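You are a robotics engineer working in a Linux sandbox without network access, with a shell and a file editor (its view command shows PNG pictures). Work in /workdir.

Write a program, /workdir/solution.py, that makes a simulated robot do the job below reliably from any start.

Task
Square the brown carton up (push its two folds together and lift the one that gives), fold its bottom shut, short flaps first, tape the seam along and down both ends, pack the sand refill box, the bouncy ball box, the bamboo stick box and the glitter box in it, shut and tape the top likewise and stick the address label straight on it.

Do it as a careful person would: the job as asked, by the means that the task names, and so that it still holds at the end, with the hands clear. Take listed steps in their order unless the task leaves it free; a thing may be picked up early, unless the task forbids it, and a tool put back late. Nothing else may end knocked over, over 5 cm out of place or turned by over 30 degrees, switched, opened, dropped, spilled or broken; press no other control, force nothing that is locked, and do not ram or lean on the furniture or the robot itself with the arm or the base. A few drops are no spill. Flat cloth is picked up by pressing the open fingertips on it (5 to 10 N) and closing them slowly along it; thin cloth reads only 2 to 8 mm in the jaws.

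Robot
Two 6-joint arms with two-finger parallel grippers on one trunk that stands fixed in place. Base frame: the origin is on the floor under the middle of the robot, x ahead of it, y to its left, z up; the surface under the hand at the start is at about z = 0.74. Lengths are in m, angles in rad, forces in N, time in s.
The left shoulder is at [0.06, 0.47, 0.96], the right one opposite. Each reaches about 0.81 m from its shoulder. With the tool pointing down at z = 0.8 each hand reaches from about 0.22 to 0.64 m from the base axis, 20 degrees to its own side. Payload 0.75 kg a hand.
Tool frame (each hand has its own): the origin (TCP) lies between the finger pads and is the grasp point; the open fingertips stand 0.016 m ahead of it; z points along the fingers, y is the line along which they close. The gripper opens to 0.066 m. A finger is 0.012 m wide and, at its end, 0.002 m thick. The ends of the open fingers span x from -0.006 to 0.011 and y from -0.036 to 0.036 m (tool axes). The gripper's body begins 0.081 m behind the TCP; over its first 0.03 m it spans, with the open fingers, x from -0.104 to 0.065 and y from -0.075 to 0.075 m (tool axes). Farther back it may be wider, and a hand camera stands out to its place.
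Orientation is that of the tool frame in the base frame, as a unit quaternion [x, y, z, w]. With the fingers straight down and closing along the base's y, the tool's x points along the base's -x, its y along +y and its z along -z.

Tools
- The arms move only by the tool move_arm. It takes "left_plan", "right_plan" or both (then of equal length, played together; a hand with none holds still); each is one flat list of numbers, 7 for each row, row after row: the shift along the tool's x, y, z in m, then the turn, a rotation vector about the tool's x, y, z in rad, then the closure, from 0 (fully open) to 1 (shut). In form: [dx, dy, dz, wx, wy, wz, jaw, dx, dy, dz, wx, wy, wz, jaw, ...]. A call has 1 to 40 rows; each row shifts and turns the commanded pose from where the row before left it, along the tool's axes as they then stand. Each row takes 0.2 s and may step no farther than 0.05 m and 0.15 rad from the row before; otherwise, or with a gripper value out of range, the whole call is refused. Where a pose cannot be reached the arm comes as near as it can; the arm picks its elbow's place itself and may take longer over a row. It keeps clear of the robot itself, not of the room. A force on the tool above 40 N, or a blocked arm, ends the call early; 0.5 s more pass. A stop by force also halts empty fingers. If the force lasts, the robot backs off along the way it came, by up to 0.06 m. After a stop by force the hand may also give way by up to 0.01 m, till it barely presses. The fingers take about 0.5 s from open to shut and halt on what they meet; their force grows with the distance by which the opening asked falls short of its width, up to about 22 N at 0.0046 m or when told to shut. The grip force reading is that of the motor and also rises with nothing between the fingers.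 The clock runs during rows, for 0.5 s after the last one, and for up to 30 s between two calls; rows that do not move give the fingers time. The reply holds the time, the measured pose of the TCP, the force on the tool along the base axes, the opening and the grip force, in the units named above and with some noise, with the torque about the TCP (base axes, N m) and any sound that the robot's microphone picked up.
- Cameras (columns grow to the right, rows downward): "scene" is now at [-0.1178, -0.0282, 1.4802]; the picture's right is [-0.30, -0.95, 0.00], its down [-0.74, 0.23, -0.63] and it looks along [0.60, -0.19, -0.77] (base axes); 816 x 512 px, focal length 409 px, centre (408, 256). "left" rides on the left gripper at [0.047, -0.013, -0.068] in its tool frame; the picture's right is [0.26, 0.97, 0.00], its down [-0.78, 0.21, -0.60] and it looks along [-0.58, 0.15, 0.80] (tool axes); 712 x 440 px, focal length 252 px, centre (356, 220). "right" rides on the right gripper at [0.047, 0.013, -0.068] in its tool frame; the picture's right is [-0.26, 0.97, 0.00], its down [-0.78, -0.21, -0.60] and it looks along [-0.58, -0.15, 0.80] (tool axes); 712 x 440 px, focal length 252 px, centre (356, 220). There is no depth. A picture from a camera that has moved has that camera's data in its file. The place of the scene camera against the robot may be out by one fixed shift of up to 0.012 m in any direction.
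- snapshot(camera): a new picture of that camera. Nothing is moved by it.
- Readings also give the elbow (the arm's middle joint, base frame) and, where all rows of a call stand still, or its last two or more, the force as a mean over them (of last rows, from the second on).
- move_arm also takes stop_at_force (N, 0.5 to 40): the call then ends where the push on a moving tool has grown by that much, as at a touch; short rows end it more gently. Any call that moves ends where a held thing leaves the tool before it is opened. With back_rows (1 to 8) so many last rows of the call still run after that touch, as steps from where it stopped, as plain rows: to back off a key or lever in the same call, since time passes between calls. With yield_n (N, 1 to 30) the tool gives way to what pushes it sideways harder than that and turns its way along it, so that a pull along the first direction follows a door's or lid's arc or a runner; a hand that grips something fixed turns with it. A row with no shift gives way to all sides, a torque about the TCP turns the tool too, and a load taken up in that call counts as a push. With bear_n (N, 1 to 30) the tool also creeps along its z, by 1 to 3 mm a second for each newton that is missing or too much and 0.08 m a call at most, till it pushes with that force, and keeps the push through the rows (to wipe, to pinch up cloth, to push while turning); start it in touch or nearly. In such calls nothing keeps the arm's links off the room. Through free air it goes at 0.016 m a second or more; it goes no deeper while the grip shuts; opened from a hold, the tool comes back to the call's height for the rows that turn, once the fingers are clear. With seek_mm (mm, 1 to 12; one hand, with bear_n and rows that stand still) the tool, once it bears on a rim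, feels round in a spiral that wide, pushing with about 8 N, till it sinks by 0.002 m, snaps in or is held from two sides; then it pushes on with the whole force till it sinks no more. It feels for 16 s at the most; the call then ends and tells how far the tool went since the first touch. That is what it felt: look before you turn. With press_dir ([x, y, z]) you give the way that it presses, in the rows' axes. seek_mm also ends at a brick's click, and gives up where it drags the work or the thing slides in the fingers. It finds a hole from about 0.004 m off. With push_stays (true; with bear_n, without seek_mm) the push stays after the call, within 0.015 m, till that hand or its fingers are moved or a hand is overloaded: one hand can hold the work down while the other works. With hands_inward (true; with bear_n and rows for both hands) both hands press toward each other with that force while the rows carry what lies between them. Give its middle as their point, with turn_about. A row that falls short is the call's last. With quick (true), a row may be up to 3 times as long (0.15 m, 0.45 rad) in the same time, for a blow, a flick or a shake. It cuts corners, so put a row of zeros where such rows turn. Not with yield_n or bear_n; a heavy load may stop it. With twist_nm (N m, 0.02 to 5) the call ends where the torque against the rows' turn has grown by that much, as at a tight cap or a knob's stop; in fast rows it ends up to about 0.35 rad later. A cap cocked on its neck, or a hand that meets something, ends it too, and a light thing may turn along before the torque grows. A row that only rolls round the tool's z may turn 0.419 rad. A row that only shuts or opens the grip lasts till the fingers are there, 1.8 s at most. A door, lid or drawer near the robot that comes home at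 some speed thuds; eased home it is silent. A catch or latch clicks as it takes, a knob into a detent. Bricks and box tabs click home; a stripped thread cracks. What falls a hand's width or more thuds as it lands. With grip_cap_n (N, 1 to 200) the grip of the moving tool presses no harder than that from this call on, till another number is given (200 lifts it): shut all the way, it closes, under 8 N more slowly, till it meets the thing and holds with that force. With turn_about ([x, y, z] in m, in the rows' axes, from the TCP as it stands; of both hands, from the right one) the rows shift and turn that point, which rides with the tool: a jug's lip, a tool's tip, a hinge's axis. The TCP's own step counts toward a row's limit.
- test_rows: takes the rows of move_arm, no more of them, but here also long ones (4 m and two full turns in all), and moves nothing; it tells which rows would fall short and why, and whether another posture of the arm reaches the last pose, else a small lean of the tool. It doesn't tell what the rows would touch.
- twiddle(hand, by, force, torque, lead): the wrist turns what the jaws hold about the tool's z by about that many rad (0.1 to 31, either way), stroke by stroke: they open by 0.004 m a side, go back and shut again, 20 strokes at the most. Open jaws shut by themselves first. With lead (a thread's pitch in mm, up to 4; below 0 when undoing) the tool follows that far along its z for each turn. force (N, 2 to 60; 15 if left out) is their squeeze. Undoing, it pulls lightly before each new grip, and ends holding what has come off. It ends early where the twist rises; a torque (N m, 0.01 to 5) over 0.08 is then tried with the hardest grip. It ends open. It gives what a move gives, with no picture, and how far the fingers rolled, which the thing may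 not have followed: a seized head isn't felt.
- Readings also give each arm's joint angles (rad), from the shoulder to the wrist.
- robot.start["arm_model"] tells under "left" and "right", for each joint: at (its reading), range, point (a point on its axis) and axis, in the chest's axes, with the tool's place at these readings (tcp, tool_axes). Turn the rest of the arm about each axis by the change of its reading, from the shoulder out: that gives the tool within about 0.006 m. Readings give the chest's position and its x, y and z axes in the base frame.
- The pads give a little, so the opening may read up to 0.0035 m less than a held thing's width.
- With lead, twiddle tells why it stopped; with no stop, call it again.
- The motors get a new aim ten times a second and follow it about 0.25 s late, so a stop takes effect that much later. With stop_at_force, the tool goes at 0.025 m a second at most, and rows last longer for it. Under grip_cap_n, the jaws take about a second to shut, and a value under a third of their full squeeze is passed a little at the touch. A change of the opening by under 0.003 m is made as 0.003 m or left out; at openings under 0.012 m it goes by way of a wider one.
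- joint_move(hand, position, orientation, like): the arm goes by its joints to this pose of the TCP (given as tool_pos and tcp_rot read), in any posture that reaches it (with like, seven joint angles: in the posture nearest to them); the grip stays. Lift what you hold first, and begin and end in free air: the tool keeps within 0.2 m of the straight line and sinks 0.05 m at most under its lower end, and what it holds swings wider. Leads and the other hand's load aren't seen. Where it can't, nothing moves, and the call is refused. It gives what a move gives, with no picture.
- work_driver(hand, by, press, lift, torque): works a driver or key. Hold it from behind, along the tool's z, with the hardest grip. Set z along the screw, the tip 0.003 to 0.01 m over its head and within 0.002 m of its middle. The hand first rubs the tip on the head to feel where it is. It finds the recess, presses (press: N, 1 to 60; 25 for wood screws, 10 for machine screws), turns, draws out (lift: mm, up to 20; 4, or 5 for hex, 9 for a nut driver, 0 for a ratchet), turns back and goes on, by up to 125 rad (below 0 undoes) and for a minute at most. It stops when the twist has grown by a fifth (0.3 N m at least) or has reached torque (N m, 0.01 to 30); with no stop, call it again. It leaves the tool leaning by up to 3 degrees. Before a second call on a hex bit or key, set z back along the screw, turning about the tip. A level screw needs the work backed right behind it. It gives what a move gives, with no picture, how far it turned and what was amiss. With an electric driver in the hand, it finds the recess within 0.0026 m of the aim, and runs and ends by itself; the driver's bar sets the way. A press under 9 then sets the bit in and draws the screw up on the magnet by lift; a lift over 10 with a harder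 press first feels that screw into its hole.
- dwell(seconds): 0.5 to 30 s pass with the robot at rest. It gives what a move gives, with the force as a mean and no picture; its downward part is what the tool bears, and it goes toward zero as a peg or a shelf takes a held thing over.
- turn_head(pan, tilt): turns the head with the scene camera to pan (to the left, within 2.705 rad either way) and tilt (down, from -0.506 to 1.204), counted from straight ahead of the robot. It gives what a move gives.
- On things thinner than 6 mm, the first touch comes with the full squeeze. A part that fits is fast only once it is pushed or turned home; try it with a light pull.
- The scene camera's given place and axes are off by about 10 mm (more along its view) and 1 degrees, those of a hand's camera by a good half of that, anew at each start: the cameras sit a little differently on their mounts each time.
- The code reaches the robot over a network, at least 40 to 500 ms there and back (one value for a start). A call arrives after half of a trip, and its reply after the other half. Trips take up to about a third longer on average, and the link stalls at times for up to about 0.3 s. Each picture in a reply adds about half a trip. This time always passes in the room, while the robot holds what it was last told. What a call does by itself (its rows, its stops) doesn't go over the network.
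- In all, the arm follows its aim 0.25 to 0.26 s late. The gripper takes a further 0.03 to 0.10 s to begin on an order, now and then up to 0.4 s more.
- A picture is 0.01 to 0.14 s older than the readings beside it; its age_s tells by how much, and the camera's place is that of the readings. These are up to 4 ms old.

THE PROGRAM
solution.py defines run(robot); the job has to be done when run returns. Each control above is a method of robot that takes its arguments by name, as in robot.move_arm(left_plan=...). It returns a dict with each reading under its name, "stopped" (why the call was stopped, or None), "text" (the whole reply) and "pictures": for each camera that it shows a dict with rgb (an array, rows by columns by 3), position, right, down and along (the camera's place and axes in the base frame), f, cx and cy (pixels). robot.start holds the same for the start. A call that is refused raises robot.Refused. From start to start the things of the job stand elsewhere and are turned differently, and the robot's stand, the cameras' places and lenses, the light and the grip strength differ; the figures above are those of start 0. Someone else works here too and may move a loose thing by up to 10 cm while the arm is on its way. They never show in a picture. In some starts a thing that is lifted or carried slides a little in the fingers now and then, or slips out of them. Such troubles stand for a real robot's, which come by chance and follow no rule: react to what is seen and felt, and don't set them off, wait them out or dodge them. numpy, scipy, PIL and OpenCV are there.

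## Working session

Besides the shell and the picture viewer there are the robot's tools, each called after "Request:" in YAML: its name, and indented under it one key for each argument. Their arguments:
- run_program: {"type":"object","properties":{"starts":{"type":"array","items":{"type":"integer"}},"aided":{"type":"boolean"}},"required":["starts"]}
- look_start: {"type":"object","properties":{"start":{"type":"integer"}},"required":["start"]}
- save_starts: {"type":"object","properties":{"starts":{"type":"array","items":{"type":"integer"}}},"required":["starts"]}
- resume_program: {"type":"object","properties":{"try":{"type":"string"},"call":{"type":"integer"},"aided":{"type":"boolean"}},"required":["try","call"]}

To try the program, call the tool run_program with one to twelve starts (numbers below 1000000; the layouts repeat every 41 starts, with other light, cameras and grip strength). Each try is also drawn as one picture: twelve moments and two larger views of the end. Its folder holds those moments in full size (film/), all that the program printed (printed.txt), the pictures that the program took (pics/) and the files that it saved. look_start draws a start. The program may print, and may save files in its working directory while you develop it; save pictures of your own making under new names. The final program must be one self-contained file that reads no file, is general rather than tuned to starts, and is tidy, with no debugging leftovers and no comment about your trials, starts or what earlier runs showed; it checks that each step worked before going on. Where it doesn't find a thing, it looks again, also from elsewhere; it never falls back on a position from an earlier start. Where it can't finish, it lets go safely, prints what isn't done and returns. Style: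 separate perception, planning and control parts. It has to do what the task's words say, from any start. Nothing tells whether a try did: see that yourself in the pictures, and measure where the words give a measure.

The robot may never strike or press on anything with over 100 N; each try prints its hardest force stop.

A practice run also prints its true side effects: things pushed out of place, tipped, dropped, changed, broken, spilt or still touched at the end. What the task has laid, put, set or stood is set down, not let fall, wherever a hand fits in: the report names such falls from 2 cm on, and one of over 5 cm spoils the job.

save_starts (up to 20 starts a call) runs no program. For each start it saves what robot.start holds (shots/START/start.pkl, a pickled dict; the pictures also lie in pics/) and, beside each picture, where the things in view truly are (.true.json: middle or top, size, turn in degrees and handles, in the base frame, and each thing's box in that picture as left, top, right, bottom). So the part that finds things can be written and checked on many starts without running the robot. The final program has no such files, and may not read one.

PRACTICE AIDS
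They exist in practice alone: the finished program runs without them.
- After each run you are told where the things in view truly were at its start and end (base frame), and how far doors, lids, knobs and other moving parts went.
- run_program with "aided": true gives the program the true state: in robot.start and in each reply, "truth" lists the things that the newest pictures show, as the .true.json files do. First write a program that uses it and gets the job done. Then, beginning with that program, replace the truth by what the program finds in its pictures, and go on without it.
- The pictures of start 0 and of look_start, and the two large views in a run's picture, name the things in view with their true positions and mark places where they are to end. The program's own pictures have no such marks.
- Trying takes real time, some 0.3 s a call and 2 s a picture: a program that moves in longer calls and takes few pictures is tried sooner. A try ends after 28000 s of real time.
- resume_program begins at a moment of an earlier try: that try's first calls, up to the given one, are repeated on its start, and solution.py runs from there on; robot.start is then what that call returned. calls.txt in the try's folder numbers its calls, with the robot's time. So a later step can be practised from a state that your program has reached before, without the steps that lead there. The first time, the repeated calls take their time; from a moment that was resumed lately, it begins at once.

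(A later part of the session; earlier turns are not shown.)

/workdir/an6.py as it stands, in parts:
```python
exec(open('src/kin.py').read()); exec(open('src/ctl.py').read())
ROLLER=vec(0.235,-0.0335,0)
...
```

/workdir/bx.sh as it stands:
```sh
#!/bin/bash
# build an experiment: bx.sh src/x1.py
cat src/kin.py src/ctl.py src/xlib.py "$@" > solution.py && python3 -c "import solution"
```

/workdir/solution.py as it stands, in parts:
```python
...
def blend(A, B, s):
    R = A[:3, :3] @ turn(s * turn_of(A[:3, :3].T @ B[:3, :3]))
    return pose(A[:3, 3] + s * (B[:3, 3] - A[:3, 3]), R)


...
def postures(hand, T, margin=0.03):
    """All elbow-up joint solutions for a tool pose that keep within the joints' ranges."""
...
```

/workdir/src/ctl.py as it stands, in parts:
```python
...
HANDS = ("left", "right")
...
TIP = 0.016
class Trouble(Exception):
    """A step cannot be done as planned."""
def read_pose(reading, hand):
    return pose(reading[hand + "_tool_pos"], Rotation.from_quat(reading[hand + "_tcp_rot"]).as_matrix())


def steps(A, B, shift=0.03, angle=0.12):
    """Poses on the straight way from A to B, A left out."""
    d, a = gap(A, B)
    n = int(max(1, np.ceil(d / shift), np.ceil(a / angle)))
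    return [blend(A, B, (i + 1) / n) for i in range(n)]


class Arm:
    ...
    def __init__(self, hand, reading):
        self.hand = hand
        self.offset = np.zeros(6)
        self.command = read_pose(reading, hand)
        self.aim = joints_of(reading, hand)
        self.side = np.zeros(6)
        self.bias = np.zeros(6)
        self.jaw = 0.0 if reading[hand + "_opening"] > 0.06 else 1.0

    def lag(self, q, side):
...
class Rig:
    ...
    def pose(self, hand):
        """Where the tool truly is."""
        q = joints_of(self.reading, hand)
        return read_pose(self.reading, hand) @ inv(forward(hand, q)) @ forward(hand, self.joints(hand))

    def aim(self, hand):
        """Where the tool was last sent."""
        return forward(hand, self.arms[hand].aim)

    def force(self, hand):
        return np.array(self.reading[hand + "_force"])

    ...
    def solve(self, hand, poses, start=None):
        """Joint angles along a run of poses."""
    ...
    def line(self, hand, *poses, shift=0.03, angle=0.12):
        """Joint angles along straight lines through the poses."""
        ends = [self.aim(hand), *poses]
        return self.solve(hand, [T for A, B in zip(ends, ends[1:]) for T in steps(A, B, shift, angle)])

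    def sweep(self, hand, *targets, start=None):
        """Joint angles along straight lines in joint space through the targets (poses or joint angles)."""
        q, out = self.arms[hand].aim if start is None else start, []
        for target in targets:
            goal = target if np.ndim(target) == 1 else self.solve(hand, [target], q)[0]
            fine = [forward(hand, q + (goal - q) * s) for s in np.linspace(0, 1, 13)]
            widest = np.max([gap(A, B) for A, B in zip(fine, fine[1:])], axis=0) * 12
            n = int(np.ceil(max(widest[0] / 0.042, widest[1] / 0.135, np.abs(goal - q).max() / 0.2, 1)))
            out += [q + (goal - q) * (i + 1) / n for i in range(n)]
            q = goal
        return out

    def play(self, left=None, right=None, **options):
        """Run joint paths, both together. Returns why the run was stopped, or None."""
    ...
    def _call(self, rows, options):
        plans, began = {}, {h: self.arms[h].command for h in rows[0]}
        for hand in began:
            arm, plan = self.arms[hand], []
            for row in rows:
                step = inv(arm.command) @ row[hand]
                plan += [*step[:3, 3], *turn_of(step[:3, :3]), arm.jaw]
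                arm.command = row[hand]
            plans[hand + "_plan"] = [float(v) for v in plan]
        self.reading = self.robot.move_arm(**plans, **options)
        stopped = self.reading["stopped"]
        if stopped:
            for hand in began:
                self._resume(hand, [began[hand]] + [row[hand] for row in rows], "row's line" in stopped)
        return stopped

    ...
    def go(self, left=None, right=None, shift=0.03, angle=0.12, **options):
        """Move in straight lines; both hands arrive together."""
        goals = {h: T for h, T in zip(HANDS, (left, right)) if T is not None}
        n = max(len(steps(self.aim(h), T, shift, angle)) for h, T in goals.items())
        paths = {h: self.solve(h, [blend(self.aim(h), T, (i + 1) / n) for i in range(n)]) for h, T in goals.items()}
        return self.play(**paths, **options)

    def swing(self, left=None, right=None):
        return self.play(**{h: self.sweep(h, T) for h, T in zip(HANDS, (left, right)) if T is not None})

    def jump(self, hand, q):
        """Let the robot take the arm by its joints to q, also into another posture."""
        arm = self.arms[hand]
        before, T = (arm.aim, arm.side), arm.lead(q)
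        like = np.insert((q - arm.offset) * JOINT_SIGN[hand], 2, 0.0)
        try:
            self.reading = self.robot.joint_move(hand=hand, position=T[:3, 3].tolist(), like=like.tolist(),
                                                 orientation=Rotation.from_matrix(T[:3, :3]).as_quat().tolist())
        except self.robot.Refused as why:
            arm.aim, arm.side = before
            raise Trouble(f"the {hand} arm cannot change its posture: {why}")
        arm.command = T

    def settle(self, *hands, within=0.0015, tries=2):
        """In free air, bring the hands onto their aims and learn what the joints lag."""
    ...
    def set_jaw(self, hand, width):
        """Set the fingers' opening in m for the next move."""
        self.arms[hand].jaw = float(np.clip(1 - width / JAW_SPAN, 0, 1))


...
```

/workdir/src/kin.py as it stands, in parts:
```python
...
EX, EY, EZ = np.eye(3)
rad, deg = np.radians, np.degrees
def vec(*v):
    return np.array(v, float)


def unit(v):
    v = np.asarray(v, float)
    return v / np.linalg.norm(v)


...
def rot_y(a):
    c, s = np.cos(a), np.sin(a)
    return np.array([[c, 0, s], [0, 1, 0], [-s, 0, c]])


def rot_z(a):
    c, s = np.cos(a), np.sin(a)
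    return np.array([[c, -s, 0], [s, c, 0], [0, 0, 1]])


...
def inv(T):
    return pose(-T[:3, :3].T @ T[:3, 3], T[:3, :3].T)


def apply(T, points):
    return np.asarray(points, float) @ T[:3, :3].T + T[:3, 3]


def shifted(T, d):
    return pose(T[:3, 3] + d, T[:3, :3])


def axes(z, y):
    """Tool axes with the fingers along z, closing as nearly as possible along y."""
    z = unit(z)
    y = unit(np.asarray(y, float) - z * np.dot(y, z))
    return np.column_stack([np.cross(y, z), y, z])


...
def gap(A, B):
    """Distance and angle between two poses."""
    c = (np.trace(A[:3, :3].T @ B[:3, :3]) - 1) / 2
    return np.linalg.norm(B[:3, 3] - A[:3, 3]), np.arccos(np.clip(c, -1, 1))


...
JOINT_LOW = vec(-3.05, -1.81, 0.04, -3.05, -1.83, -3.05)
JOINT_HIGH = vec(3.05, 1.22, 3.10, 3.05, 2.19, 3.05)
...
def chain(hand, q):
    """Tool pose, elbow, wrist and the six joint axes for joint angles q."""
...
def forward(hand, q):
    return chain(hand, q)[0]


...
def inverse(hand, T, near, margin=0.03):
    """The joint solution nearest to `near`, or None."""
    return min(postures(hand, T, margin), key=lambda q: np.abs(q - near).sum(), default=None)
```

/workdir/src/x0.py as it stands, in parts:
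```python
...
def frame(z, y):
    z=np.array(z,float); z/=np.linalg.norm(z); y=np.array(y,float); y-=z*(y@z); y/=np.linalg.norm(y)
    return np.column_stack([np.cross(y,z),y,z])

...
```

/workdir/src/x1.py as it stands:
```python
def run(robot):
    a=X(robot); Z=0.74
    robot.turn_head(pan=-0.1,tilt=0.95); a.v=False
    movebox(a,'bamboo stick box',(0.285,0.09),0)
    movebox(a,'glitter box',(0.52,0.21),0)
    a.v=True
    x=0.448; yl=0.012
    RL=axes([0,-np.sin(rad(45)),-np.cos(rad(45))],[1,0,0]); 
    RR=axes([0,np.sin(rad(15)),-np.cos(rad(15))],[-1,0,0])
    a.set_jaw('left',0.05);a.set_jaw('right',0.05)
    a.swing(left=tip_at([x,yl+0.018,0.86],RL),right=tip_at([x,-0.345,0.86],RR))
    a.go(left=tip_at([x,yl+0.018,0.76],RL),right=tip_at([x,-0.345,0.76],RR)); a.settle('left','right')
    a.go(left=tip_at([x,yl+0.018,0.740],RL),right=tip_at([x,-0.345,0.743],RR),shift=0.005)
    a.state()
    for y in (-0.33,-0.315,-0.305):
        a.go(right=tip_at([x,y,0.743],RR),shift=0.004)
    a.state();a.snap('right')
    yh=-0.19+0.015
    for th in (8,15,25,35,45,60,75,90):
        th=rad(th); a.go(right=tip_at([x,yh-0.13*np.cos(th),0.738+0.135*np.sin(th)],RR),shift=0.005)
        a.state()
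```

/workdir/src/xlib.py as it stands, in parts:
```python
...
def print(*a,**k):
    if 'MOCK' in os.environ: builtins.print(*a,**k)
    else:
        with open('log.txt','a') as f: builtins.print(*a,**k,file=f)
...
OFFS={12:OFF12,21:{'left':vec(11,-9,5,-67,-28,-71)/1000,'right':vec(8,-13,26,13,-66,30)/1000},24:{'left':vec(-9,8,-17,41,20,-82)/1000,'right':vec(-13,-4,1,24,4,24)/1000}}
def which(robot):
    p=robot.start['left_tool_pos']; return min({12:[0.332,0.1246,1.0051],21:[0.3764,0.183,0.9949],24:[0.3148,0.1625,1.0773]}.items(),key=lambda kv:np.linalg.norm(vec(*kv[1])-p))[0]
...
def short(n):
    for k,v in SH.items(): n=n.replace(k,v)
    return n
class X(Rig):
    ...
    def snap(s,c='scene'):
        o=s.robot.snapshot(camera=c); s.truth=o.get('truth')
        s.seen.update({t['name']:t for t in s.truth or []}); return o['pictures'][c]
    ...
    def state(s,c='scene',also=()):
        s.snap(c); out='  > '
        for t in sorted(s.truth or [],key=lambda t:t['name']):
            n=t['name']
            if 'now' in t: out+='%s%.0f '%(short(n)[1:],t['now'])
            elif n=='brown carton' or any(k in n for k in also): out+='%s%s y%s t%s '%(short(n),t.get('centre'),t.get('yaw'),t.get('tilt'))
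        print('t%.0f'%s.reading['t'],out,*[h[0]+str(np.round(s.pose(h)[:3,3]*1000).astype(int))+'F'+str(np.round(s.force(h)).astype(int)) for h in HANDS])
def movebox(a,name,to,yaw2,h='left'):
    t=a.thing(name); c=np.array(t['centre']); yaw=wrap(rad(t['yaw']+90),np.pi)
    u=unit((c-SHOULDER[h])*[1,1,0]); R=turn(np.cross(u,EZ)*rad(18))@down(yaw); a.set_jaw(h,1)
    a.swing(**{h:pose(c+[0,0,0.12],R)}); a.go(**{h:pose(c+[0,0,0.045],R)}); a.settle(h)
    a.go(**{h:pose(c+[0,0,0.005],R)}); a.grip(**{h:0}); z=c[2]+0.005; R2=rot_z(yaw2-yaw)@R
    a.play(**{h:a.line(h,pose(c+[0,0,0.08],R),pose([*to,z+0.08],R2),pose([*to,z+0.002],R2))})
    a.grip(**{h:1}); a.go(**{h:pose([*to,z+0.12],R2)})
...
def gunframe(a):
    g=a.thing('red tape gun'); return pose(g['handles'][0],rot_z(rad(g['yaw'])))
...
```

```bash
cd /workdir; cat >> src/xlib.py <<'E'
TH=0.0035
def part_centres(th,fl):
    """centres in the frame at the front wall's middle: x to top flaps, y to left fold, z inward"""
    c,s=np.cos(th),np.sin(th); e=vec(0,-c,s); n=vec(0,s,c); A=vec(0,0.1,TH/2); D=vec(0,-0.1,TH/2)
    W={'front':(vec(0,0,0),EZ,0.0505),'left':(A+0.07*e+n*TH/2,-n,0.047),'right':(D+0.07*e-n*TH/2,n,0.047),'back':(0.14*e+vec(0,0,TH),-EZ,0.0505)}
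    out={}
    for w,(p,inward,h) in W.items():
        out['brown carton'+('' if w=='front' else f' {w} wall')]=p
        for end,sg in(('top',1),('bottom',-1)):
            k=f'brown carton {w} {end} flap'; f=rad(fl.get(k,0)); out[k]=p+sg*EX*(h+0.035*np.cos(f))+inward*0.035*np.sin(f)
    return out
def carton(a,cams=('scene',)):
    """body frame (middle of the tube; x to top, y to left wall, z to back wall) and opening angle from the truth"""
    D={}
    for c in cams: a.snap(c); D.update({t['name']:t for t in a.truth if t['name'].startswith('brown carton') and 'inside' not in t['name']})
    th=[t['now'] if 'back' not in k else 180-t['now'] for k,t in D.items() if k.endswith('wall')]; th=rad(th[0]) if th else a.theta
    a.theta=th; fl={k:t['now'] for k,t in D.items() if 'flap' in k}; M=part_centres(th,fl)
    P=np.array([M[k] for k in D]); Q=np.array([D[k]['centre'] for k in D]); R=Rotation.align_vectors(Q-Q.mean(0),P-P.mean(0))[0].as_matrix()
    F=pose(Q.mean(0)-R@P.mean(0),R); err=np.abs(apply(F,P)-Q).max()
    B=F@pose([0,-0.07*np.cos(th),TH/2+0.07*np.sin(th)])
    print('t%.0f'%a.reading['t'],'carton',np.round(B[:3,3]*1000).astype(int),'x',np.round(R[:,0],2),'y',np.round(R[:,1],2),'th %.0f'%deg(th),' '.join('%s%.0f'%(short(k)[1:],v) for k,v in sorted(fl.items()) if abs(v)>1),'n',len(D),'err %.0f'%(err*1000))
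    return B,th
def ground(B,th):
    p=apply(B,[0,0.07*np.cos(th),-0.07*np.sin(th)]); return pose([p[0],p[1],0.74],rot_z(np.arctan2(-B[0,1],B[1,1])))
def at(p,R,point=(0,0,TIP)): return pose(np.asarray(p,float)-R@point,R)
def leanx(t,side): return axes([0,side*np.sin(rad(t)),-np.cos(rad(t))],[-side,0,0])
def pointing(d,tilt,x=None,y=None):
    """tool leaning by tilt toward the horizontal direction d; camera (+x) or closing direction given"""
    z=-EZ*np.cos(rad(tilt))-unit(d)*np.sin(rad(tilt)); return axes(z,np.cross(z,x) if y is None else y)
def hands(a): print('   ',*[h[0]+str(np.round(apply(a.pose(h),[0,0,TIP])*1000).astype(int))+'F'+str(np.round(a.force(h)).astype(int)) for h in HANDS])
NEAR,FAR=vec(-0.006,0,TIP),vec(0.006,0,TIP)
def squeeze(a,C,dz=0.0):
    a.set_jaw('left',1); a.set_jaw('right',1)
    def L(y,z,t=17): return C@at([0,y+0.012*np.cos(rad(17)),z],leanx(t,-1),FAR)
    def R(y,z): return C@at([0,y,z],leanx(17,1),NEAR)
    def where(h): return apply(inv(C)@a.pose(h),NEAR)
    a.swing(left=L(0.11,0.06),right=R(-0.255,0.06)); a.go(left=L(0.106,0.012),right=R(-0.25,0.016)); a.settle('left','right')
    a.go(left=L(0.106,-0.006),right=R(-0.25,-0.003),shift=0.006); zl,zr=where('left')[2]-0.0035,where('right')[2]+0.005+dz; yl=0.106
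    a.go(left=L(yl,zl-0.002),right=R(-0.25,zr)); a.settle('right',within=0.001)
    a.go(left=L(yl-0.004,zl-0.002),right=R(-0.218,zr),shift=0.008); yr=where('right')[1]
    a.go(right=R(yr+0.024,zr),shift=0.008); pl,pr=where('left'),where('right'); span=np.linalg.norm(pl-pr); hands(a)
    def fold(th,extra=0): return R(pr[1]+0.14*(1-np.cos(rad(th)))+extra,zr+0.14*(np.sin(rad(th))-0.035))
    a.play(right=a.line('right',*[fold(*k) for k in((5,0.022),(8,0.019),(12,0.015),(16,0.011),(22,0.006),(30,0.003))],shift=0.005))
    now=np.linalg.norm(where('left')-where('right')); print('span %.1f -> %.1f'%(span*1000,now*1000)); hands(a)
    if now>span-0.005:
        a.play(right=a.line('right',fold(15,-0.002),fold(3,0),R(-0.26,0.012))); a.go(left=L(0.12,0.02)); return False
    pl=where('left')
    def top(th,out=0): return R(pl[1]-0.2-0.14*np.cos(rad(th))-out,zr+0.14*(np.sin(rad(th))-0.035)-0.012*np.clip((th-35)/35,0,1))
    for th in (45,60,70,80): a.go(left=L(pl[1]-0.002,zl-0.003,17+23*(th-30)/50),right=top(th),shift=0.012)
    carton(a); a.play(right=a.line('right',top(60,0.005),top(45,0.02))); a.go(left=L(pl[1]+0.025,0.03,35)); return True
def overbend(a,C,th,to=120):
    d=unit([-1,1,0]); RL=pointing(d,48,x=d); a.set_jaw('left',0); a.set_jaw('right',1)
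    def L(x,z): return C@at([x,0.05,z],RL)
    def R(t,out=0,up=0): return C@at([0,-0.1035-0.14*np.cos(t)-out,0.0035+0.14*np.sin(t)-0.014+up],leanx(17,1),NEAR)
    a.go(left=shifted(a.aim('left'),[-0.06,0.02,0.04])); a.play(left=a.line('left',L(-0.17,0.07),L(-0.15,0.025),L(-0.108,0.018)),right=a.line('right',R(th,0.02)))
    a.go(left=L(-0.108,-0.005),shift=0.008); hands(a)
    for k in range(3):
        a.play(right=a.line('right',*[R(t) for t in np.linspace(th,rad(to),9)],shift=0.015)); carton(a)
        a.play(right=a.line('right',R(rad(100)),R(rad(85),0.01),R(rad(80),0.02))); B,th=carton(a)
        if th>rad(87.5): break
        to+=90-deg(th)
    a.play(left=a.line('left',L(-0.11,0.02),L(-0.16,0.03),L(-0.17,0.09)),right=a.line('right',R(rad(80),0.04))); return carton(a)
def clamp(B,side,d,beta,out):
    """open fingers on an end wall"""
    z=-side*EY*np.cos(rad(beta))-d*np.sin(rad(beta)); return B@at([0,side*(0.1035+out),0],axes(z,np.cross(z,-d)),FAR)
def carry(a,B,frames,d,beta=35):
    a.set_jaw('left',1); a.set_jaw('right',1); S={'left':1,'right':-1}; grab={'left':-0.005,'right':-0.014}
    a.swing(**{h:shifted(clamp(B,s,d,beta,0.05),[0,0,0.03]) for h,s in S.items()}); a.go(**{h:clamp(B,s,d,beta,0.012) for h,s in S.items()}); a.settle(*HANDS)
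    a.go(**{h:clamp(B,s,d,beta,grab[h]) for h,s in S.items()},shift=0.006); hands(a)
    F=[B]+frames; way=[T for P,Q in zip(F,F[1:]) for T in steps(P,Q,0.02,0.08)]
    a.play(**{h:a.solve(h,[clamp(T,s,d,beta,grab[h]) for T in way]) for h,s in S.items()}); hands(a); carton(a)
    a.go(**{h:clamp(F[-1],s,d,beta,0.012) for h,s in S.items()},shift=0.008); a.go(**{h:shifted(clamp(F[-1],s,d,beta,0.04),[0,0,0.03]) for h,s in S.items()})
E
cat > src/x10.py <<'E'
def run(robot):
    n=which(robot); a=X(robot,OFFS[n]); a.theta=rad(2)
    a.state(); movebox(a,'glitter box',{12:(0.53,0.18),21:(0.42,0.19),24:(0.54,0.19)}[n],rad(0 if n==12 else 90))
    for dz in (0,0.002,-0.002):
        if squeeze(a,ground(*carton(a)),dz): break
    B,th=carton(a)
    if 'MOCK' in os.environ: th=rad(50); B=pose([0.448,-0.135,0.797])
    B,th=overbend(a,ground(B,th),th)
    if 'MOCK' in os.environ: B=pose([0.448,-0.09,0.8135])
    up=shifted(B,[0,0,0.078]); c=vec(0.41,-0.10,0); R=rot_z(rad(40))@rot_y(np.pi/2)
    carry(a,B,[up,pose(c+EZ*0.892,R),pose(c+EZ*0.862,R)],vec(-0.8,0,0.6)); carton(a)
E
./bx.sh src/x10.py; timeout 100 python3 mock.py 12 v | tail -20
```

```text
t0   > C[0.448, -0.09, 0.742] y-90.0 t0 Bb0 Bt0 Bw178 Fb0 Ft0 Lb0 Lt0 Lw2  l[ 330  123 1009]F[0 0 0] r[ 410 -212  985]F[ 0 -1  0]
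t12 carton [ 448 -160  747] x [ 1. -0. -0.] y [ 0.  1. -0.] th 2  n 9 err 1
    l[447  19 717]F[0 0 0] r[ 445 -290  721]F[ 0 -1  0]
span 297.3 -> 286.5
    l[447  19 717]F[0 0 0] r[ 450 -266  801]F[ 0 -1  0]
t34 carton [ 448 -160  747] x [ 1. -0. -0.] y [ 0.  1. -0.] th 2  n 9 err 1
t36 carton [ 448 -160  747] x [ 1. -0. -0.] y [ 0.  1. -0.] th 2  n 9 err 1
!! JUMP left call 28 row 3 [-0.96  0.47  1.93 -1.25  0.15  1.51] [-1.05  0.51  1.95 -2.05  0.03  2.15]
!! JUMP left call 28 row 4 [-1.05  0.51  1.95 -2.05  0.03  2.15] [-1.15  0.53  1.93 -0.94 -0.14  0.89]
    l[344 -38 727]F[0 0 0] r[ 449 -308  840]F[ 0 -1  0]
t46 carton [ 448 -160  747] x [ 1. -0. -0.] y [ 0.  1. -0.] th 2  n 9 err 1
t47 carton [ 448 -160  747] x [ 1. -0. -0.] y [ 0.  1. -0.] th 2  n 9 err 1
t59 carton [ 448 -160  747] x [ 1. -0. -0.] y [ 0.  1. -0.] th 2  n 9 err 1
t62 carton [ 448 -160  747] x [ 1. -0. -0.] y [ 0.  1. -0.] th 2  n 9 err 1
t75 carton [ 448 -160  747] x [ 1. -0. -0.] y [ 0.  1. -0.] th 2  n 9 err 1
t78 carton [ 448 -160  747] x [ 1. -0. -0.] y [ 0.  1. -0.] th 2  n 9 err 1
t80 carton [ 448 -160  747] x [ 1. -0. -0.] y [ 0.  1. -0.] th 2  n 9 err 1
    l[445   6 806]F[0 0 0] r[ 443 -174  808]F[ 0 -1  0]
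mock t 88 calls 43Traceback (most recent call last):
  File "/workdir/mock.py", line 42, in <module>
    with contextlib.redirect_stdout(b): S.run(m)
                                        ~~~~~^^^
  File "/workdir/solution.py", line 510, in run
    carry(a,B,[up,pose(c+EZ*0.892,R),pose(c+EZ*0.862,R)],vec(-0.8,0,0.6)); carton(a)
    ~~~~~^^^^^^^^^^^^^^^^^^^^^^^^^^^^^^^^^^^^^^^^^^^^^^^^^^^^^^^^^^^^^^^^
  File "/workdir/solution.py", line 498, in carry
    a.play(**{h:a.solve(h,[clamp(T,s,d,beta,grab[h]) for T in way]) for h,s in S.items()}); hands(a); carton(a)
                ~~~~~~~^^^^^^^^^^^^^^^^^^^^^^^^^^^^^^^^^^^^^^^^^^^^
  File "/workdir/solution.py", line 229, in solve
    raise Trouble(f"the {hand} hand cannot reach {np.round(T[:3, 3], 2)}")
solution.Trouble: the right hand cannot reach [ 0.48 -0.17  0.91]
```

```bash
cd /workdir; cat > an8.py <<'E'
import os; os.environ['MOCK']='1'
from solution import *
np.set_printoptions(precision=2,suppress=True,linewidth=150)
B=pose([0.448,-0.09,0.8135]); c=vec(0.41,-0.10,0); R=rot_z(rad(40))@rot_y(np.pi/2)
F=[B,shifted(B,[0,0,0.078]),blend(shifted(B,[0,0,0.078]),pose(c+EZ*0.892,R),0.5),pose(c+EZ*0.862,R)]
for d in (vec(-0.8,0,0.6),):
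  for h,s in(('left',1),('right',-1)):
    for T in F:
        P=clamp(T,s,d,35,0); print(h,P[:3,3],P[:3,3]-0.2*P[:3,2],postures(h,P,-0.8))
E
python3 an8.py
```

```text
left [0.44 0.02 0.82] [0.34 0.19 0.89] [array([-0.78,  0.72,  1.86, -2.73,  0.69, -2.35]), array([-0.78,  0.72,  1.86,  0.42, -0.69,  0.79])]
left [0.44 0.02 0.9 ] [0.34 0.19 0.97] [array([-0.78,  0.52,  1.89, -2.61,  0.53, -2.49]), array([-0.78,  0.52,  1.89,  0.53, -0.53,  0.65])]
left [0.39 0.01 0.89] [0.31 0.17 0.98] [array([-0.87,  0.47,  1.94, -2.55,  0.43,  2.87]), array([-0.87,  0.47,  1.94,  0.59, -0.43, -0.27])]
left [ 0.34 -0.01  0.87] [0.29 0.16 0.97] [array([-0.93,  0.49,  1.96, -2.44,  0.48,  1.92]), array([-0.93,  0.49,  1.96,  0.7 , -0.48, -1.22])]
right [ 0.44 -0.2   0.82] [ 0.34 -0.37  0.89] [array([0.35, 0.58, 2.26, 2.33, 1.  , 2.35]), array([ 0.35,  0.58,  2.26, -0.82, -1.  , -0.79])]
right [ 0.44 -0.2   0.9 ] [ 0.34 -0.37  0.97] [array([0.35, 0.32, 2.29, 2.19, 0.85, 2.58]), array([ 0.35,  0.32,  2.29, -0.95, -0.85, -0.56])]
right [ 0.46 -0.2   0.92] [ 0.5  -0.34  1.06] [array([ 0.29,  0.48,  1.57,  0.9 ,  1.22, -2.1 ]), array([ 0.29,  0.48,  1.57, -2.25, -1.22,  1.04])]
right [ 0.49 -0.18  0.87] [ 0.65 -0.26  0.97] []
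```

```bash
cd /workdir; cat > src/plan.py <<'E'


# ---------------------------------------------------------- motion planning

HAND_BALLS = np.array(
    [[0, s * y, z, r] for s in (1, -1) for y, z, r in ((0.033, 0.012, 0.005), (0.04, -0.03, 0.018), (0.055, -0.10, 0.024))]
    + [[0, 0, 0.012, 0.005], [0, 0, -0.105, 0.03], [0, 0, -0.15, 0.036], [0, 0, -0.2, 0.045],
       [0.05, 0, -0.08, 0.018], [-0.05, 0, -0.105, 0.022], [-0.082, 0, -0.11, 0.028]])
SINGULAR = 0.22


def block(frame, low, high):
    """A box-shaped obstacle, given by two corners in a frame."""
    low, high = np.array(low, float), np.array(high, float)
    return inv(frame @ pose((low + high) / 2)), (high - low) / 2


PLATFORM = block(np.eye(4), (-0.5, -0.7, 0), (0.195, 0.7, 0.835))


def arm_balls(hand, q, load=None):
    """Balls (x, y, z, radius) that cover hand, forearm and what the hand holds."""
    T, elbow, wrist, _ = chain(hand, q)
    own = HAND_BALLS if load is None else np.vstack([HAND_BALLS, load])
    forearm = [[*(wrist + (elbow - wrist) * s), 0.04] for s in (0.25, 0.5, 0.75, 1)]
    return np.vstack([np.column_stack([apply(T, own[:, :3]), own[:, 3]]), forearm])


def clearance(balls, blocks):
    """The least distance between balls and obstacles."""
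    least = np.inf
    for into, half in blocks:
        out = np.abs(apply(into, balls[:, :3]) - half * 0) - half
        distance = np.linalg.norm(np.maximum(out, 0), axis=1) + np.minimum(out.max(axis=1), 0)
        least = min(least, (distance - balls[:, 3]).min())
    return least


def separation(a, b):
    return (np.linalg.norm(a[:, None, :3] - b[None, :, :3], axis=2) - a[:, None, 3] - b[None, :, 3]).min()


def ease(q):
    """How far (rad) a posture keeps from the joints' ends, the stretched elbow and the straight wrist."""
    return min((q - JOINT_LOW).min(), (JOINT_HIGH - q).min(), abs(q[4]) - SINGULAR + 0.05, (q[2] - 0.33) / 2)


def follow(hand, poses, q):
    """Joint angles along straight lines through the poses, beginning at q; None if the arm cannot follow."""
    way = [q]
    for T in (T for A, B in zip(poses, poses[1:]) for T in steps(A, B)):
        q = inverse(hand, T, way[-1])
        if q is None or np.abs(q - way[-1]).max() > 0.7 or q[4] * way[-1][4] < 0:
            return None
        way.append(q)
    return way


def best_start(hand, poses, near):
    """Merit and first joint angles of the best posture for a run of poses; (-inf, None) if there is none."""
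    best = (-np.inf, None)
    for q in postures(hand, poses[0]):
        way = follow(hand, poses, q)
        if way is not None and min(map(ease, way)) > 0:
            merit = min(min(map(ease, way)), 0.25) - 0.01 * np.abs(q - near).sum() - 0.03 * (q[4] * near[4] < 0)
            best = max(best, (merit, q), key=lambda b: b[0])
    return best


def between(corners, step=0.07):
    """Joint angles along straight lines in joint space."""
    return [corners[0]] + [a + (b - a) * s for a, b in zip(corners, corners[1:])
                           for s in np.linspace(0, 1, 2 + int(np.abs(b - a).max() / step))[1:]]


def free_way(hand, start, goal, blocks, other, load=None, wanted=0.025):
    """Corners of a joint path that keeps clear of the obstacles and of the other arm's balls."""
    def room(q):
        balls = arm_balls(hand, q, load)
        return min(clearance(balls, blocks), separation(balls, other) - 0.01)

    def raised(q, by):
        return np.clip(q + by * vec(0, -1, 0.25, 0, 0, 0), JOINT_LOW + 0.05, JOINT_HIGH - 0.05)

    def risen(q, by):
        way = follow(hand, [forward(hand, q), shifted(forward(hand, q), by * EZ)], q)
        return way[-1] if way and ease(way[-1]) > 0 else raised(q, 2.2 * by)

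    ends = room(start), room(goal)
    lifts = sorted(((a, b, c) for a in (0, 0.06, 0.14) for b in (0, 0.06, 0.14) for c in (0, 0.3, 0.7)),
                   key=lambda k: k[0] + k[1] + 0.4 * k[2])
    best = (-np.inf, None)
    for a, b, c in lifts:
        first, last = risen(start, a), risen(goal, b)
        middle = [raised((first + last) / 2, c)]
        if start[4] * goal[4] < 0:
            middle = [np.r_[middle[0][:4], (SINGULAR + 0.05) * np.sign(q[4]), middle[0][5]] for q in (start, goal)]
        corners = [start, first, *middle, last, goal]
        way = np.array(between(corners))
        moved = [np.abs(way - q).max(axis=1) for q in (start, goal)]
        needed = np.minimum(wanted, np.minimum(ends[0] + 0.04 * moved[0], ends[1] + 0.04 * moved[1]) - 0.004)
        spare = min(room(q) - n for q, n in zip(way, needed))
        best = max(best, (spare, corners), key=lambda k: k[0])
        if spare >= 0:
            break
    if best[0] < -0.025:
        raise Trouble(f"there is no free way for the {hand} arm")
    return best[1]
E
sed -i 's/ - half \* 0) - half/) - half/' src/plan.py
python3 - <<'E'
s=open('src/ctl.py').read()
s=s.replace('''    def jump(self, hand, q):''','''    def travel(self, blocks, left=None, right=None):
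        """Take the arms to the given joint angles by ways that keep clear of the obstacles and of each other."""
        goals = {h: q for h, q in zip(HANDS, (left, right)) if q is not None}
        now, failure = {h: self.arms[h].aim for h in HANDS}, None
        for order in (list(goals), list(goals)[::-1]):
            stand, ways = dict(now), {}
            try:
                for hand in order:
                    other = HANDS[hand == "left"]
                    ways[hand] = free_way(hand, now[hand], goals[hand], blocks,
                                          arm_balls(other, stand[other], self.arms[other].load), self.arms[hand].load)
                    stand[hand] = goals[hand]
                break
            except Trouble as why:
                ways, failure = None, why
        if ways is None:
            raise failure
        if len(ways) == 2 and all(now[h][4] * goals[h][4] > 0 for h in HANDS):
            paths = {h: self.sweep(h, *ways[h][1:]) for h in HANDS}
            together = [[arm_balls(h, paths[h][min(i, len(paths[h]) - 1)], self.arms[h].load) for h in HANDS]
                        for i in range(max(map(len, paths.values())))]
            if min(separation(*pair) for pair in together) > min(0.03, separation(*together[-1]) - 0.005):
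                return self._unhindered(self.play(**paths))
        for hand, corners in ways.items():
            if corners[0][4] * corners[-1][4] < 0:
                self._unhindered(self.play(**{hand: self.sweep(hand, *corners[1:3])}))
                self.jump(hand, corners[3])
                corners = corners[3:]
            self._unhindered(self.play(**{hand: self.sweep(hand, *corners[1:])}))

    @staticmethod
    def _unhindered(stopped):
        if stopped:
            raise Trouble("an arm was stopped on its way")

    def prepare(self, blocks, left=None, right=None):
        """Travel to the first of each hand's poses, in a posture from which it can follow the others."""
        goals = {}
        for hand, poses in zip(HANDS, (left, right)):
            if poses is not None:
                goals[hand] = best_start(hand, poses, self.arms[hand].aim)[1]
                if goals[hand] is None:
                    raise Trouble(f"the {hand} hand cannot work at {np.round(poses[0][:3, 3], 2)}")
        self.travel(blocks, **goals)

    def jump(self, hand, q):''')
s=s.replace('''            fine = [forward(hand, q + (goal''','''            if np.abs(goal - q).max() < 1e-4 and out:
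                continue
            fine = [forward(hand, q + (goal''')
s=s.replace('''        self.bias = np.zeros(6)
''','''        self.bias = np.zeros(6)
        self.load = None
''')
s=s.replace('''        stopped = self.reading["stopped"]
        if stopped:''','''        stopped = self.reading["stopped"]
        behind = np.max([gap(read_pose(self.reading, h), self.arms[h].command) for h in began], axis=0)
        if not stopped and (behind[0] > 0.07 or behind[1] > 0.25):
            stopped = "the arm fell short"
        if stopped:''')
open('src/ctl.py','w').write(s)
E
cat > bx.sh <<'E'
#!/bin/bash
cat src/kin.py src/ctl.py src/plan.py src/xlib.py "$@" > solution.py && python3 -c "import solution"
E
python3 - <<'E'
s=open('src/xlib.py').read()
s=s[:s.index('def clamp(B')]
s=s.replace("def overbend(a,C,th,to=120):\n    d=unit([-1,1,0]); RL=pointing(d,48,x=d)","def overbend(a,C,th,to=120):\n    d=unit([-0.94,0.34,0]); RL=pointing(d,43,x=d)")
s=s.replace("a.go(left=shifted(a.aim('left'),[-0.06,0.02,0.04])); a.play(left=a.line('left',L(-0.17,0.07),L(-0.15,0.025),L(-0.108,0.018)),right=a.line('right',R(th,0.02)))",
"a.prepare(blocks(a,C@pose([0,-0.07*np.cos(th),0.07*np.sin(th)]),th),left=[L(-0.15,0.04),L(-0.108,0.018),L(-0.108,-0.005)],right=[R(th,0.025),R(rad(125))]); a.go(left=L(-0.108,0.018))")
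s=s.replace("L(-0.11,0.02),L(-0.16,0.03),L(-0.17,0.09))","L(-0.11,0.02),L(-0.15,0.04))")
s+='''def blocks(a,B=None,th=np.pi/2,ends=(0.1205,0.1205)):
    out=[PLATFORM,block(np.eye(4),(0.2,-1,0),(1,1,0.74)),block(np.eye(4),(0.70,-0.45,0),(1.2,0.1,1.2))]
    out+=[block(pose([0.634,0.13,0.74]),(-0.085,-0.06,0),(0.06,0.06,0.08))]
    for n,t in a.seen.items():
        if n.endswith(' box'): out.append(block(pose(t['centre'],rot_z(rad(t['yaw']))),(-0.025,-0.04,-0.02),(0.025,0.04,0.02)))
    if a.arms['right'].load is None: out.append(block(gunframe(a),(-0.06,-0.045,-0.03),(0.25,0.08,0.03)))
    if B is not None: w,h=0.1035+0.07*abs(np.cos(th)),0.07*np.sin(th)+0.0035; out.append(block(B,(-ends[0],-w,-h),(ends[1],w,h)))
    return out
def clamp(B,side,d,beta,out,flip=1):
    """open fingers on an end wall"""
    z=-side*EY*np.cos(rad(beta))-d*np.sin(rad(beta)); return B@at([0,side*(0.1035+out+0.006*abs(np.sin(rad(beta)))),0],axes(z,flip*np.cross(-side*EY,-d)))
def carry(a,B,frames,d,betas,ends=(0.1205,0.1205)):
    a.set_jaw('left',1); a.set_jaw('right',1); S={'left':1,'right':-1}; grab={'left':-0.005,'right':-0.014}
    F=[B]+frames; way=[(T,(i+(k+1)/len(W))) for i,(P,Q) in enumerate(zip(F,F[1:])) for W in [steps(P,Q,0.02,0.08)] for k,T in enumerate(W)]
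    def hold(h,T,s,out): return clamp(T,S[h],d,np.interp(s,[1,len(frames)-1],betas[h]),out)
    run={h:[hold(h,T,s,grab[h]) for T,s in way] for h in S}
    a.prepare(blocks(a,B,ends=ends),**{h:[hold(h,B,0,0.03)]+run[h]+[hold(h,F[-1],9,0.035)] for h in S})
    a.go(**{h:hold(h,B,0,0.012) for h in S}); a.settle(*HANDS)
    a.go(**{h:hold(h,B,0,grab[h]) for h in S},shift=0.006); hands(a)
    a.play(**{h:a.solve(h,run[h]) for h in S}); hands(a); carton(a)
    a.go(**{h:hold(h,F[-1],9,0.012) for h in S},shift=0.008); a.go(**{h:hold(h,F[-1],9,0.035) for h in S})
'''
open('src/xlib.py','w').write(s)
E
cat > an8.py <<'E'
import os; os.environ['MOCK']='1'
from solution import *
np.set_printoptions(precision=2,suppress=True,linewidth=150)
B=pose([0.448,-0.09,0.8135]); c=vec(0.41,-0.12,0)
for yaw in (15,40):
  R=rot_z(rad(yaw))@rot_y(np.pi/2); U=shifted(B,[0,0,0.078]); V=pose(c+EZ*0.892,R)
  for dd in (0,25,50):
    d=vec(-np.sin(rad(dd)),0,np.cos(rad(dd)))
    for h,s in(('left',1),('right',-1)):
      out=''
      for b1 in (-25,-10,5,20,35):
        P=[clamp(B,s,d,35,0)]+[clamp(blend(U,V,k),s,d,35+(b1-35)*k,0) for k in np.linspace(0,1,6)]+[clamp(shifted(V,[0,0,-0.03]),s,d,b1,0)]
        m,q=best_start(h,P,vec(0,0,1,0,1.5,0)); out+=' %5.2f%s(%3.0f)'%(m,' ' if q is None else '+-'[int(q[4]<0)],0 if q is None else 1000*min(clearance(arm_balls(h,x),[PLATFORM,block(np.eye(4),(0.2,-1,0),(1,1,0.78))]) for x in follow(h,P,q)))
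      print(yaw,dd,h[0],out)
E
./bx.sh src/x10.py; python3 an8.py
```

```text
15 0 l   0.15-(  3)  0.15-(  3)  0.19+(  3)  0.19+(  3)  0.19+(  3)
15 0 r   0.19+(  3)  0.19+(  3)  0.19+(  3)  0.14+(  3) -0.01+(  3)
15 25 l   0.16-(-13)  0.16-( -0)  0.16-( 12)  0.16-( 17)  0.16-( 17)
15 25 r   0.07-(-13)  0.10-( -0)  0.05-( 12)  -inf (  0)  -inf (  0)
15 50 l   0.15-(-33)  0.16-(  2)  0.16-(  2)  0.16-(  2)  0.16-(  2)
15 50 r   -inf (  0)  0.02-(  2)  0.08-(  2)  0.07-(  2)  0.02-(  2)
40 0 l   0.15-(-25)  0.15-(-18)  0.15-( -9)  0.15-(  3)  0.19+(  3)
40 0 r   0.19+(  3)  0.07+(  3)  -inf (  0)  -inf (  0)  -inf (  0)
40 25 l   0.16-(-57)  0.16-(-34)  0.16-( -3)  0.16-( 17)  0.16-( 17)
40 25 r   -inf (  0)  -inf (  0)  -inf (  0)  -inf (  0)  -inf (  0)
40 50 l   0.11-(-69)  0.16-(-47)  0.16-(  1)  0.16-(  2)  0.16-(  2)
40 50 r   -inf (  0)  -inf (  0)  -inf (  0)  -inf (  0)  -inf (  0)
```

```bash
cd /workdir; sed -i "s/vec(-0.8,0,0.6)); carton(a)/EZ,{'left':(35,35),'right':(35,-25)}); carton(a)/; s/c=vec(0.41,-0.10,0)/c=vec(0.41,-0.12,0)/" src/x10.py; ./bx.sh src/x10.py; time timeout 100 python3 mock.py 12 v | tail -8
```

```text
t77 carton [ 448 -160  747] x [ 1. -0. -0.] y [ 0.  1. -0.] th 2  n 9 err 1
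t80 carton [ 448 -160  747] x [ 1. -0. -0.] y [ 0.  1. -0.] th 2  n 9 err 1
t81 carton [ 448 -160  747] x [ 1. -0. -0.] y [ 0.  1. -0.] th 2  n 9 err 1
    l[449  12 804]F[0 0 0] r[ 448 -182  805]F[ 0 -1  0]
    l[345 -42 854]F[0 0 0] r[ 470 -191  852]F[ 0 -1  0]
t101 carton [ 448 -160  747] x [ 1. -0. -0.] y [ 0.  1. -0.] th 2  n 9 err 1
t104 carton [ 448 -160  747] x [ 1. -0. -0.] y [ 0.  1. -0.] th 2  n 9 err 1
mock t 104 calls 49
real	0m0.966s
user	0m1.123s
sys	0m0.032s
```

Request:
run_program:
  starts: [12,24]
  aided: true

```text
start 12: the program ran to its end; ended at 124 s after 85 calls; force stops 3, the hardest at 56 N; side effects: none; picture: runs/022_start12/film.png
truly, at the start (base frame, m): brown carton middle [0.448, -0.09, 0.742], turned -90.0 degrees; sand refill box middle [0.334, 0.169, 0.758], turned -137.0 degrees; brown carton inside top [0.403, -0.09, 0.813], turned -90.0 degrees; bouncy ball box middle [0.451, 0.213, 0.757], turned 78.0 degrees; bamboo stick box middle [0.372, 0.082, 0.755], turned -92.0 degrees; glitter box middle [0.512, 0.047, 0.756], turned 73.0 degrees; address label middle [0.608, 0.13, 0.815], turned -90.0 degrees; brown carton back wall middle [0.448, -0.23, 0.751], turned to 178.0 degrees (shut 90.0, open 0.0); brown carton back bottom flap middle [0.362, -0.23, 0.751], turned to 0.0 degrees (shut 90.0, open 0.0); brown carton back top flap middle [0.534, -0.23, 0.751], turned to 0.0 degrees (shut 90.0, open 0.0); brown carton front bottom flap middle [0.362, -0.09, 0.742], turned to 0.0 degrees (shut 90.0, open 0.0); brown carton left wall middle [0.448, -0.06, 0.748], turned to 2.0 degrees (shut 90.0, open 0.0); brown carton left bottom flap middle [0.366, -0.06, 0.748], turned to 0.0 degrees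 (shut 90.0, open 0.0); brown carton front top flap middle [0.534, -0.09, 0.742], turned to 0.0 degrees (shut 90.0, open 0.0); brown carton left top flap middle [0.53, -0.06, 0.748], turned to 0.0 degrees (shut 90.0, open 0.0); red tape gun middle [0.472, -0.453, 0.769], turned 5.0 degrees
truly, at the end (base frame, m): brown carton middle [0.481, -0.051, 0.742], turned -88.0 degrees; sand refill box middle [0.333, 0.178, 0.758], turned -135.0 degrees; brown carton inside top [0.437, -0.052, 0.813], turned -88.0 degrees; bouncy ball box middle [0.451, 0.214, 0.757], turned 78.0 degrees; bamboo stick box middle [0.354, 0.108, 0.755], turned -98.0 degrees; glitter box middle [0.527, 0.179, 0.756], turned 87.0 degrees; address label middle [0.608, 0.13, 0.815], turned -90.0 degrees; brown carton back wall middle [0.485, -0.191, 0.751], turned to 178.0 degrees (shut 90.0, open 0.0); brown carton left bottom flap middle [0.398, -0.023, 0.748], turned to -0.1 degrees (shut 90.0, open 0.0); brown carton back top flap middle [0.571, -0.188, 0.75], turned to 0.1 degrees (shut 90.0, open 0.0); brown carton front bottom flap middle [0.395, -0.053, 0.742], turned to 0.3 degrees (shut 90.0, open 0.0); brown carton back bottom flap middle [0.399, -0.193, 0.75], turned to 0.1 degrees (shut 90.0, open 0.0); brown carton left wall middle [0.48, -0.021, 0.748], turned to 2.0 degrees (shut 90.0, open 0.0); red tape gun middle [0.472, -0.453, 0.769], turned 5.0 degrees; brown carton front top flap middle [0.567, -0.049, 0.742], turned to 0.1 degrees (shut 90.0, open 0.0); brown carton left top flap middle [0.563, -0.019, 0.748], turned to 0.0 degrees (shut 90.0, open 0.0)
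truly, parts that move: brown carton back wall turns from 90 (shut) to 0 (open) degrees: 178 at the start, 171.3 to 178 on the way, 178 at the end; brown carton back bottom flap turns from 90 (shut) to 0 (open) degrees: 0 at the start, 0 to 0.1 on the way, 0.1 at the end; brown carton back top flap turns from 90 (shut) to 0 (open) degrees: 0 at the start, 0 to 0.1 on the way, 0.1 at the end; brown carton front bottom flap turns from 90 (shut) to 0 (open) degrees: 0 at the start, -0.1 to 0.3 on the way, 0.3 at the end; brown carton left wall turns from 90 (shut) to 0 (open) degrees: 2 at the start, 2 to 8.7 on the way, 2 at the end; brown carton left bottom flap turns from 90 (shut) to 0 (open) degrees: 0 at the start, -0.1 to 0.6 on the way, -0.1 at the end; brown carton front top flap turns from 90 (shut) to 0 (open) degrees: 0 at the start, 0 to 0.1 on the way, 0.1 at the end; brown carton left top flap turns from 90 (shut) to 0 (open) degrees: 0 at the start, 0 to 0 on the way, 0 at the end

start 24: the program ran to its end; ended at 104 s after 62 calls; force stops 5, the hardest at 50 N; side effects: none; picture: runs/022_start24/film.png
truly, at the start (base frame, m): brown carton middle [0.448, -0.09, 0.742], turned -90.0 degrees; sand refill box middle [0.348, 0.175, 0.758], turned -92.0 degrees; brown carton inside top [0.403, -0.09, 0.813], turned -90.0 degrees; bouncy ball box middle [0.461, 0.144, 0.757], turned 96.0 degrees; bamboo stick box middle [0.348, 0.085, 0.755], turned -92.0 degrees; glitter box middle [0.516, 0.074, 0.756], turned -83.0 degrees; address label middle [0.608, 0.13, 0.815], turned -90.0 degrees; brown carton front bottom flap middle [0.362, -0.09, 0.742], turned to 0.0 degrees (shut 90.0, open 0.0); brown carton left bottom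 flap middle [0.366, -0.06, 0.748], turned to 0.0 degrees (shut 90.0, open 0.0); brown carton back bottom flap middle [0.362, -0.23, 0.751], turned to 0.0 degrees (shut 90.0, open 0.0); brown carton left wall middle [0.448, -0.06, 0.748], turned to 2.0 degrees (shut 90.0, open 0.0); brown carton back wall middle [0.448, -0.23, 0.751], turned to 178.0 degrees (shut 90.0, open 0.0); brown carton left top flap middle [0.53, -0.06, 0.748], turned to 0.0 degrees (shut 90.0, open 0.0); brown carton front top flap middle [0.534, -0.09, 0.742], turned to 0.0 degrees (shut 90.0, open 0.0); brown carton back top flap middle [0.534, -0.23, 0.751], turned to 0.0 degrees (shut 90.0, open 0.0); red tape gun middle [0.472, -0.453, 0.769], turned 5.0 degrees
truly, at the end (base frame, m): brown carton middle [0.464, -0.026, 0.743], turned -92.0 degrees; sand refill box middle [0.348, 0.175, 0.758], turned -92.0 degrees; brown carton inside top [0.419, -0.025, 0.815], turned -92.0 degrees; bouncy ball box middle [0.471, 0.139, 0.757], turned 97.0 degrees; bamboo stick box middle [0.352, 0.103, 0.755], turned -88.0 degrees; glitter box middle [0.544, 0.182, 0.756], turned -1.0 degrees; address label middle [0.541, 0.078, 0.756], turned -151.0 degrees; brown carton left bottom flap middle [0.382, 0.007, 0.75], turned to -0.4 degrees (shut 90.0, open 0.0); brown carton right top flap middle [0.541, -0.198, 0.743], turned to 0.0 degrees (shut 90.0, open 0.0); brown carton right wall middle [0.459, -0.196, 0.743], turned to 2.0 degrees (shut 90.0, open 0.0); brown carton front bottom flap middle [0.377, -0.023, 0.743], turned to 0.8 degrees (shut 90.0, open 0.0); brown carton back top flap middle [0.546, -0.168, 0.75], turned to 0.0 degrees (shut 90.0, open 0.0); brown carton back wall middle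 [0.46, -0.166, 0.75], turned to 178.0 degrees (shut 90.0, open 0.0); brown carton back bottom flap middle [0.373, -0.163, 0.75], turned to -0.2 degrees (shut 90.0, open 0.0); brown carton left wall middle [0.464, 0.004, 0.75], turned to 2.0 degrees (shut 90.0, open 0.0); red tape gun middle [0.472, -0.453, 0.769], turned 5.0 degrees
truly, parts that move: brown carton front bottom flap turns from 90 (shut) to 0 (open) degrees: 0 at the start, -0.1 to 0.8 on the way, 0.8 at the end; brown carton left bottom flap turns from 90 (shut) to 0 (open) degrees: 0 at the start, -0.4 to 0.5 on the way, -0.4 at the end; brown carton back bottom flap turns from 90 (shut) to 0 (open) degrees: 0 at the start, -0.2 to 0 on the way, -0.2 at the end; brown carton left wall turns from 90 (shut) to 0 (open) degrees: 2 at the start, 2 to 2 on the way, 2 at the end; brown carton back wall turns from 90 (shut) to 0 (open) degrees: 178 at the start, 178 to 178 on the way, 178 at the end; brown carton left top flap turns from 90 (shut) to 0 (open) degrees: 0 at the start, -2.2 to 0 on the way, -1.2 at the end; brown carton front top flap turns from 90 (shut) to 0 (open) degrees: 0 at the start, 0 to 2.8 on the way, 1.3 at the end; brown carton back top flap turns from 90 (shut) to 0 (open) degrees: 0 at the start, 0 to 0 on the way, 0 at the end
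```

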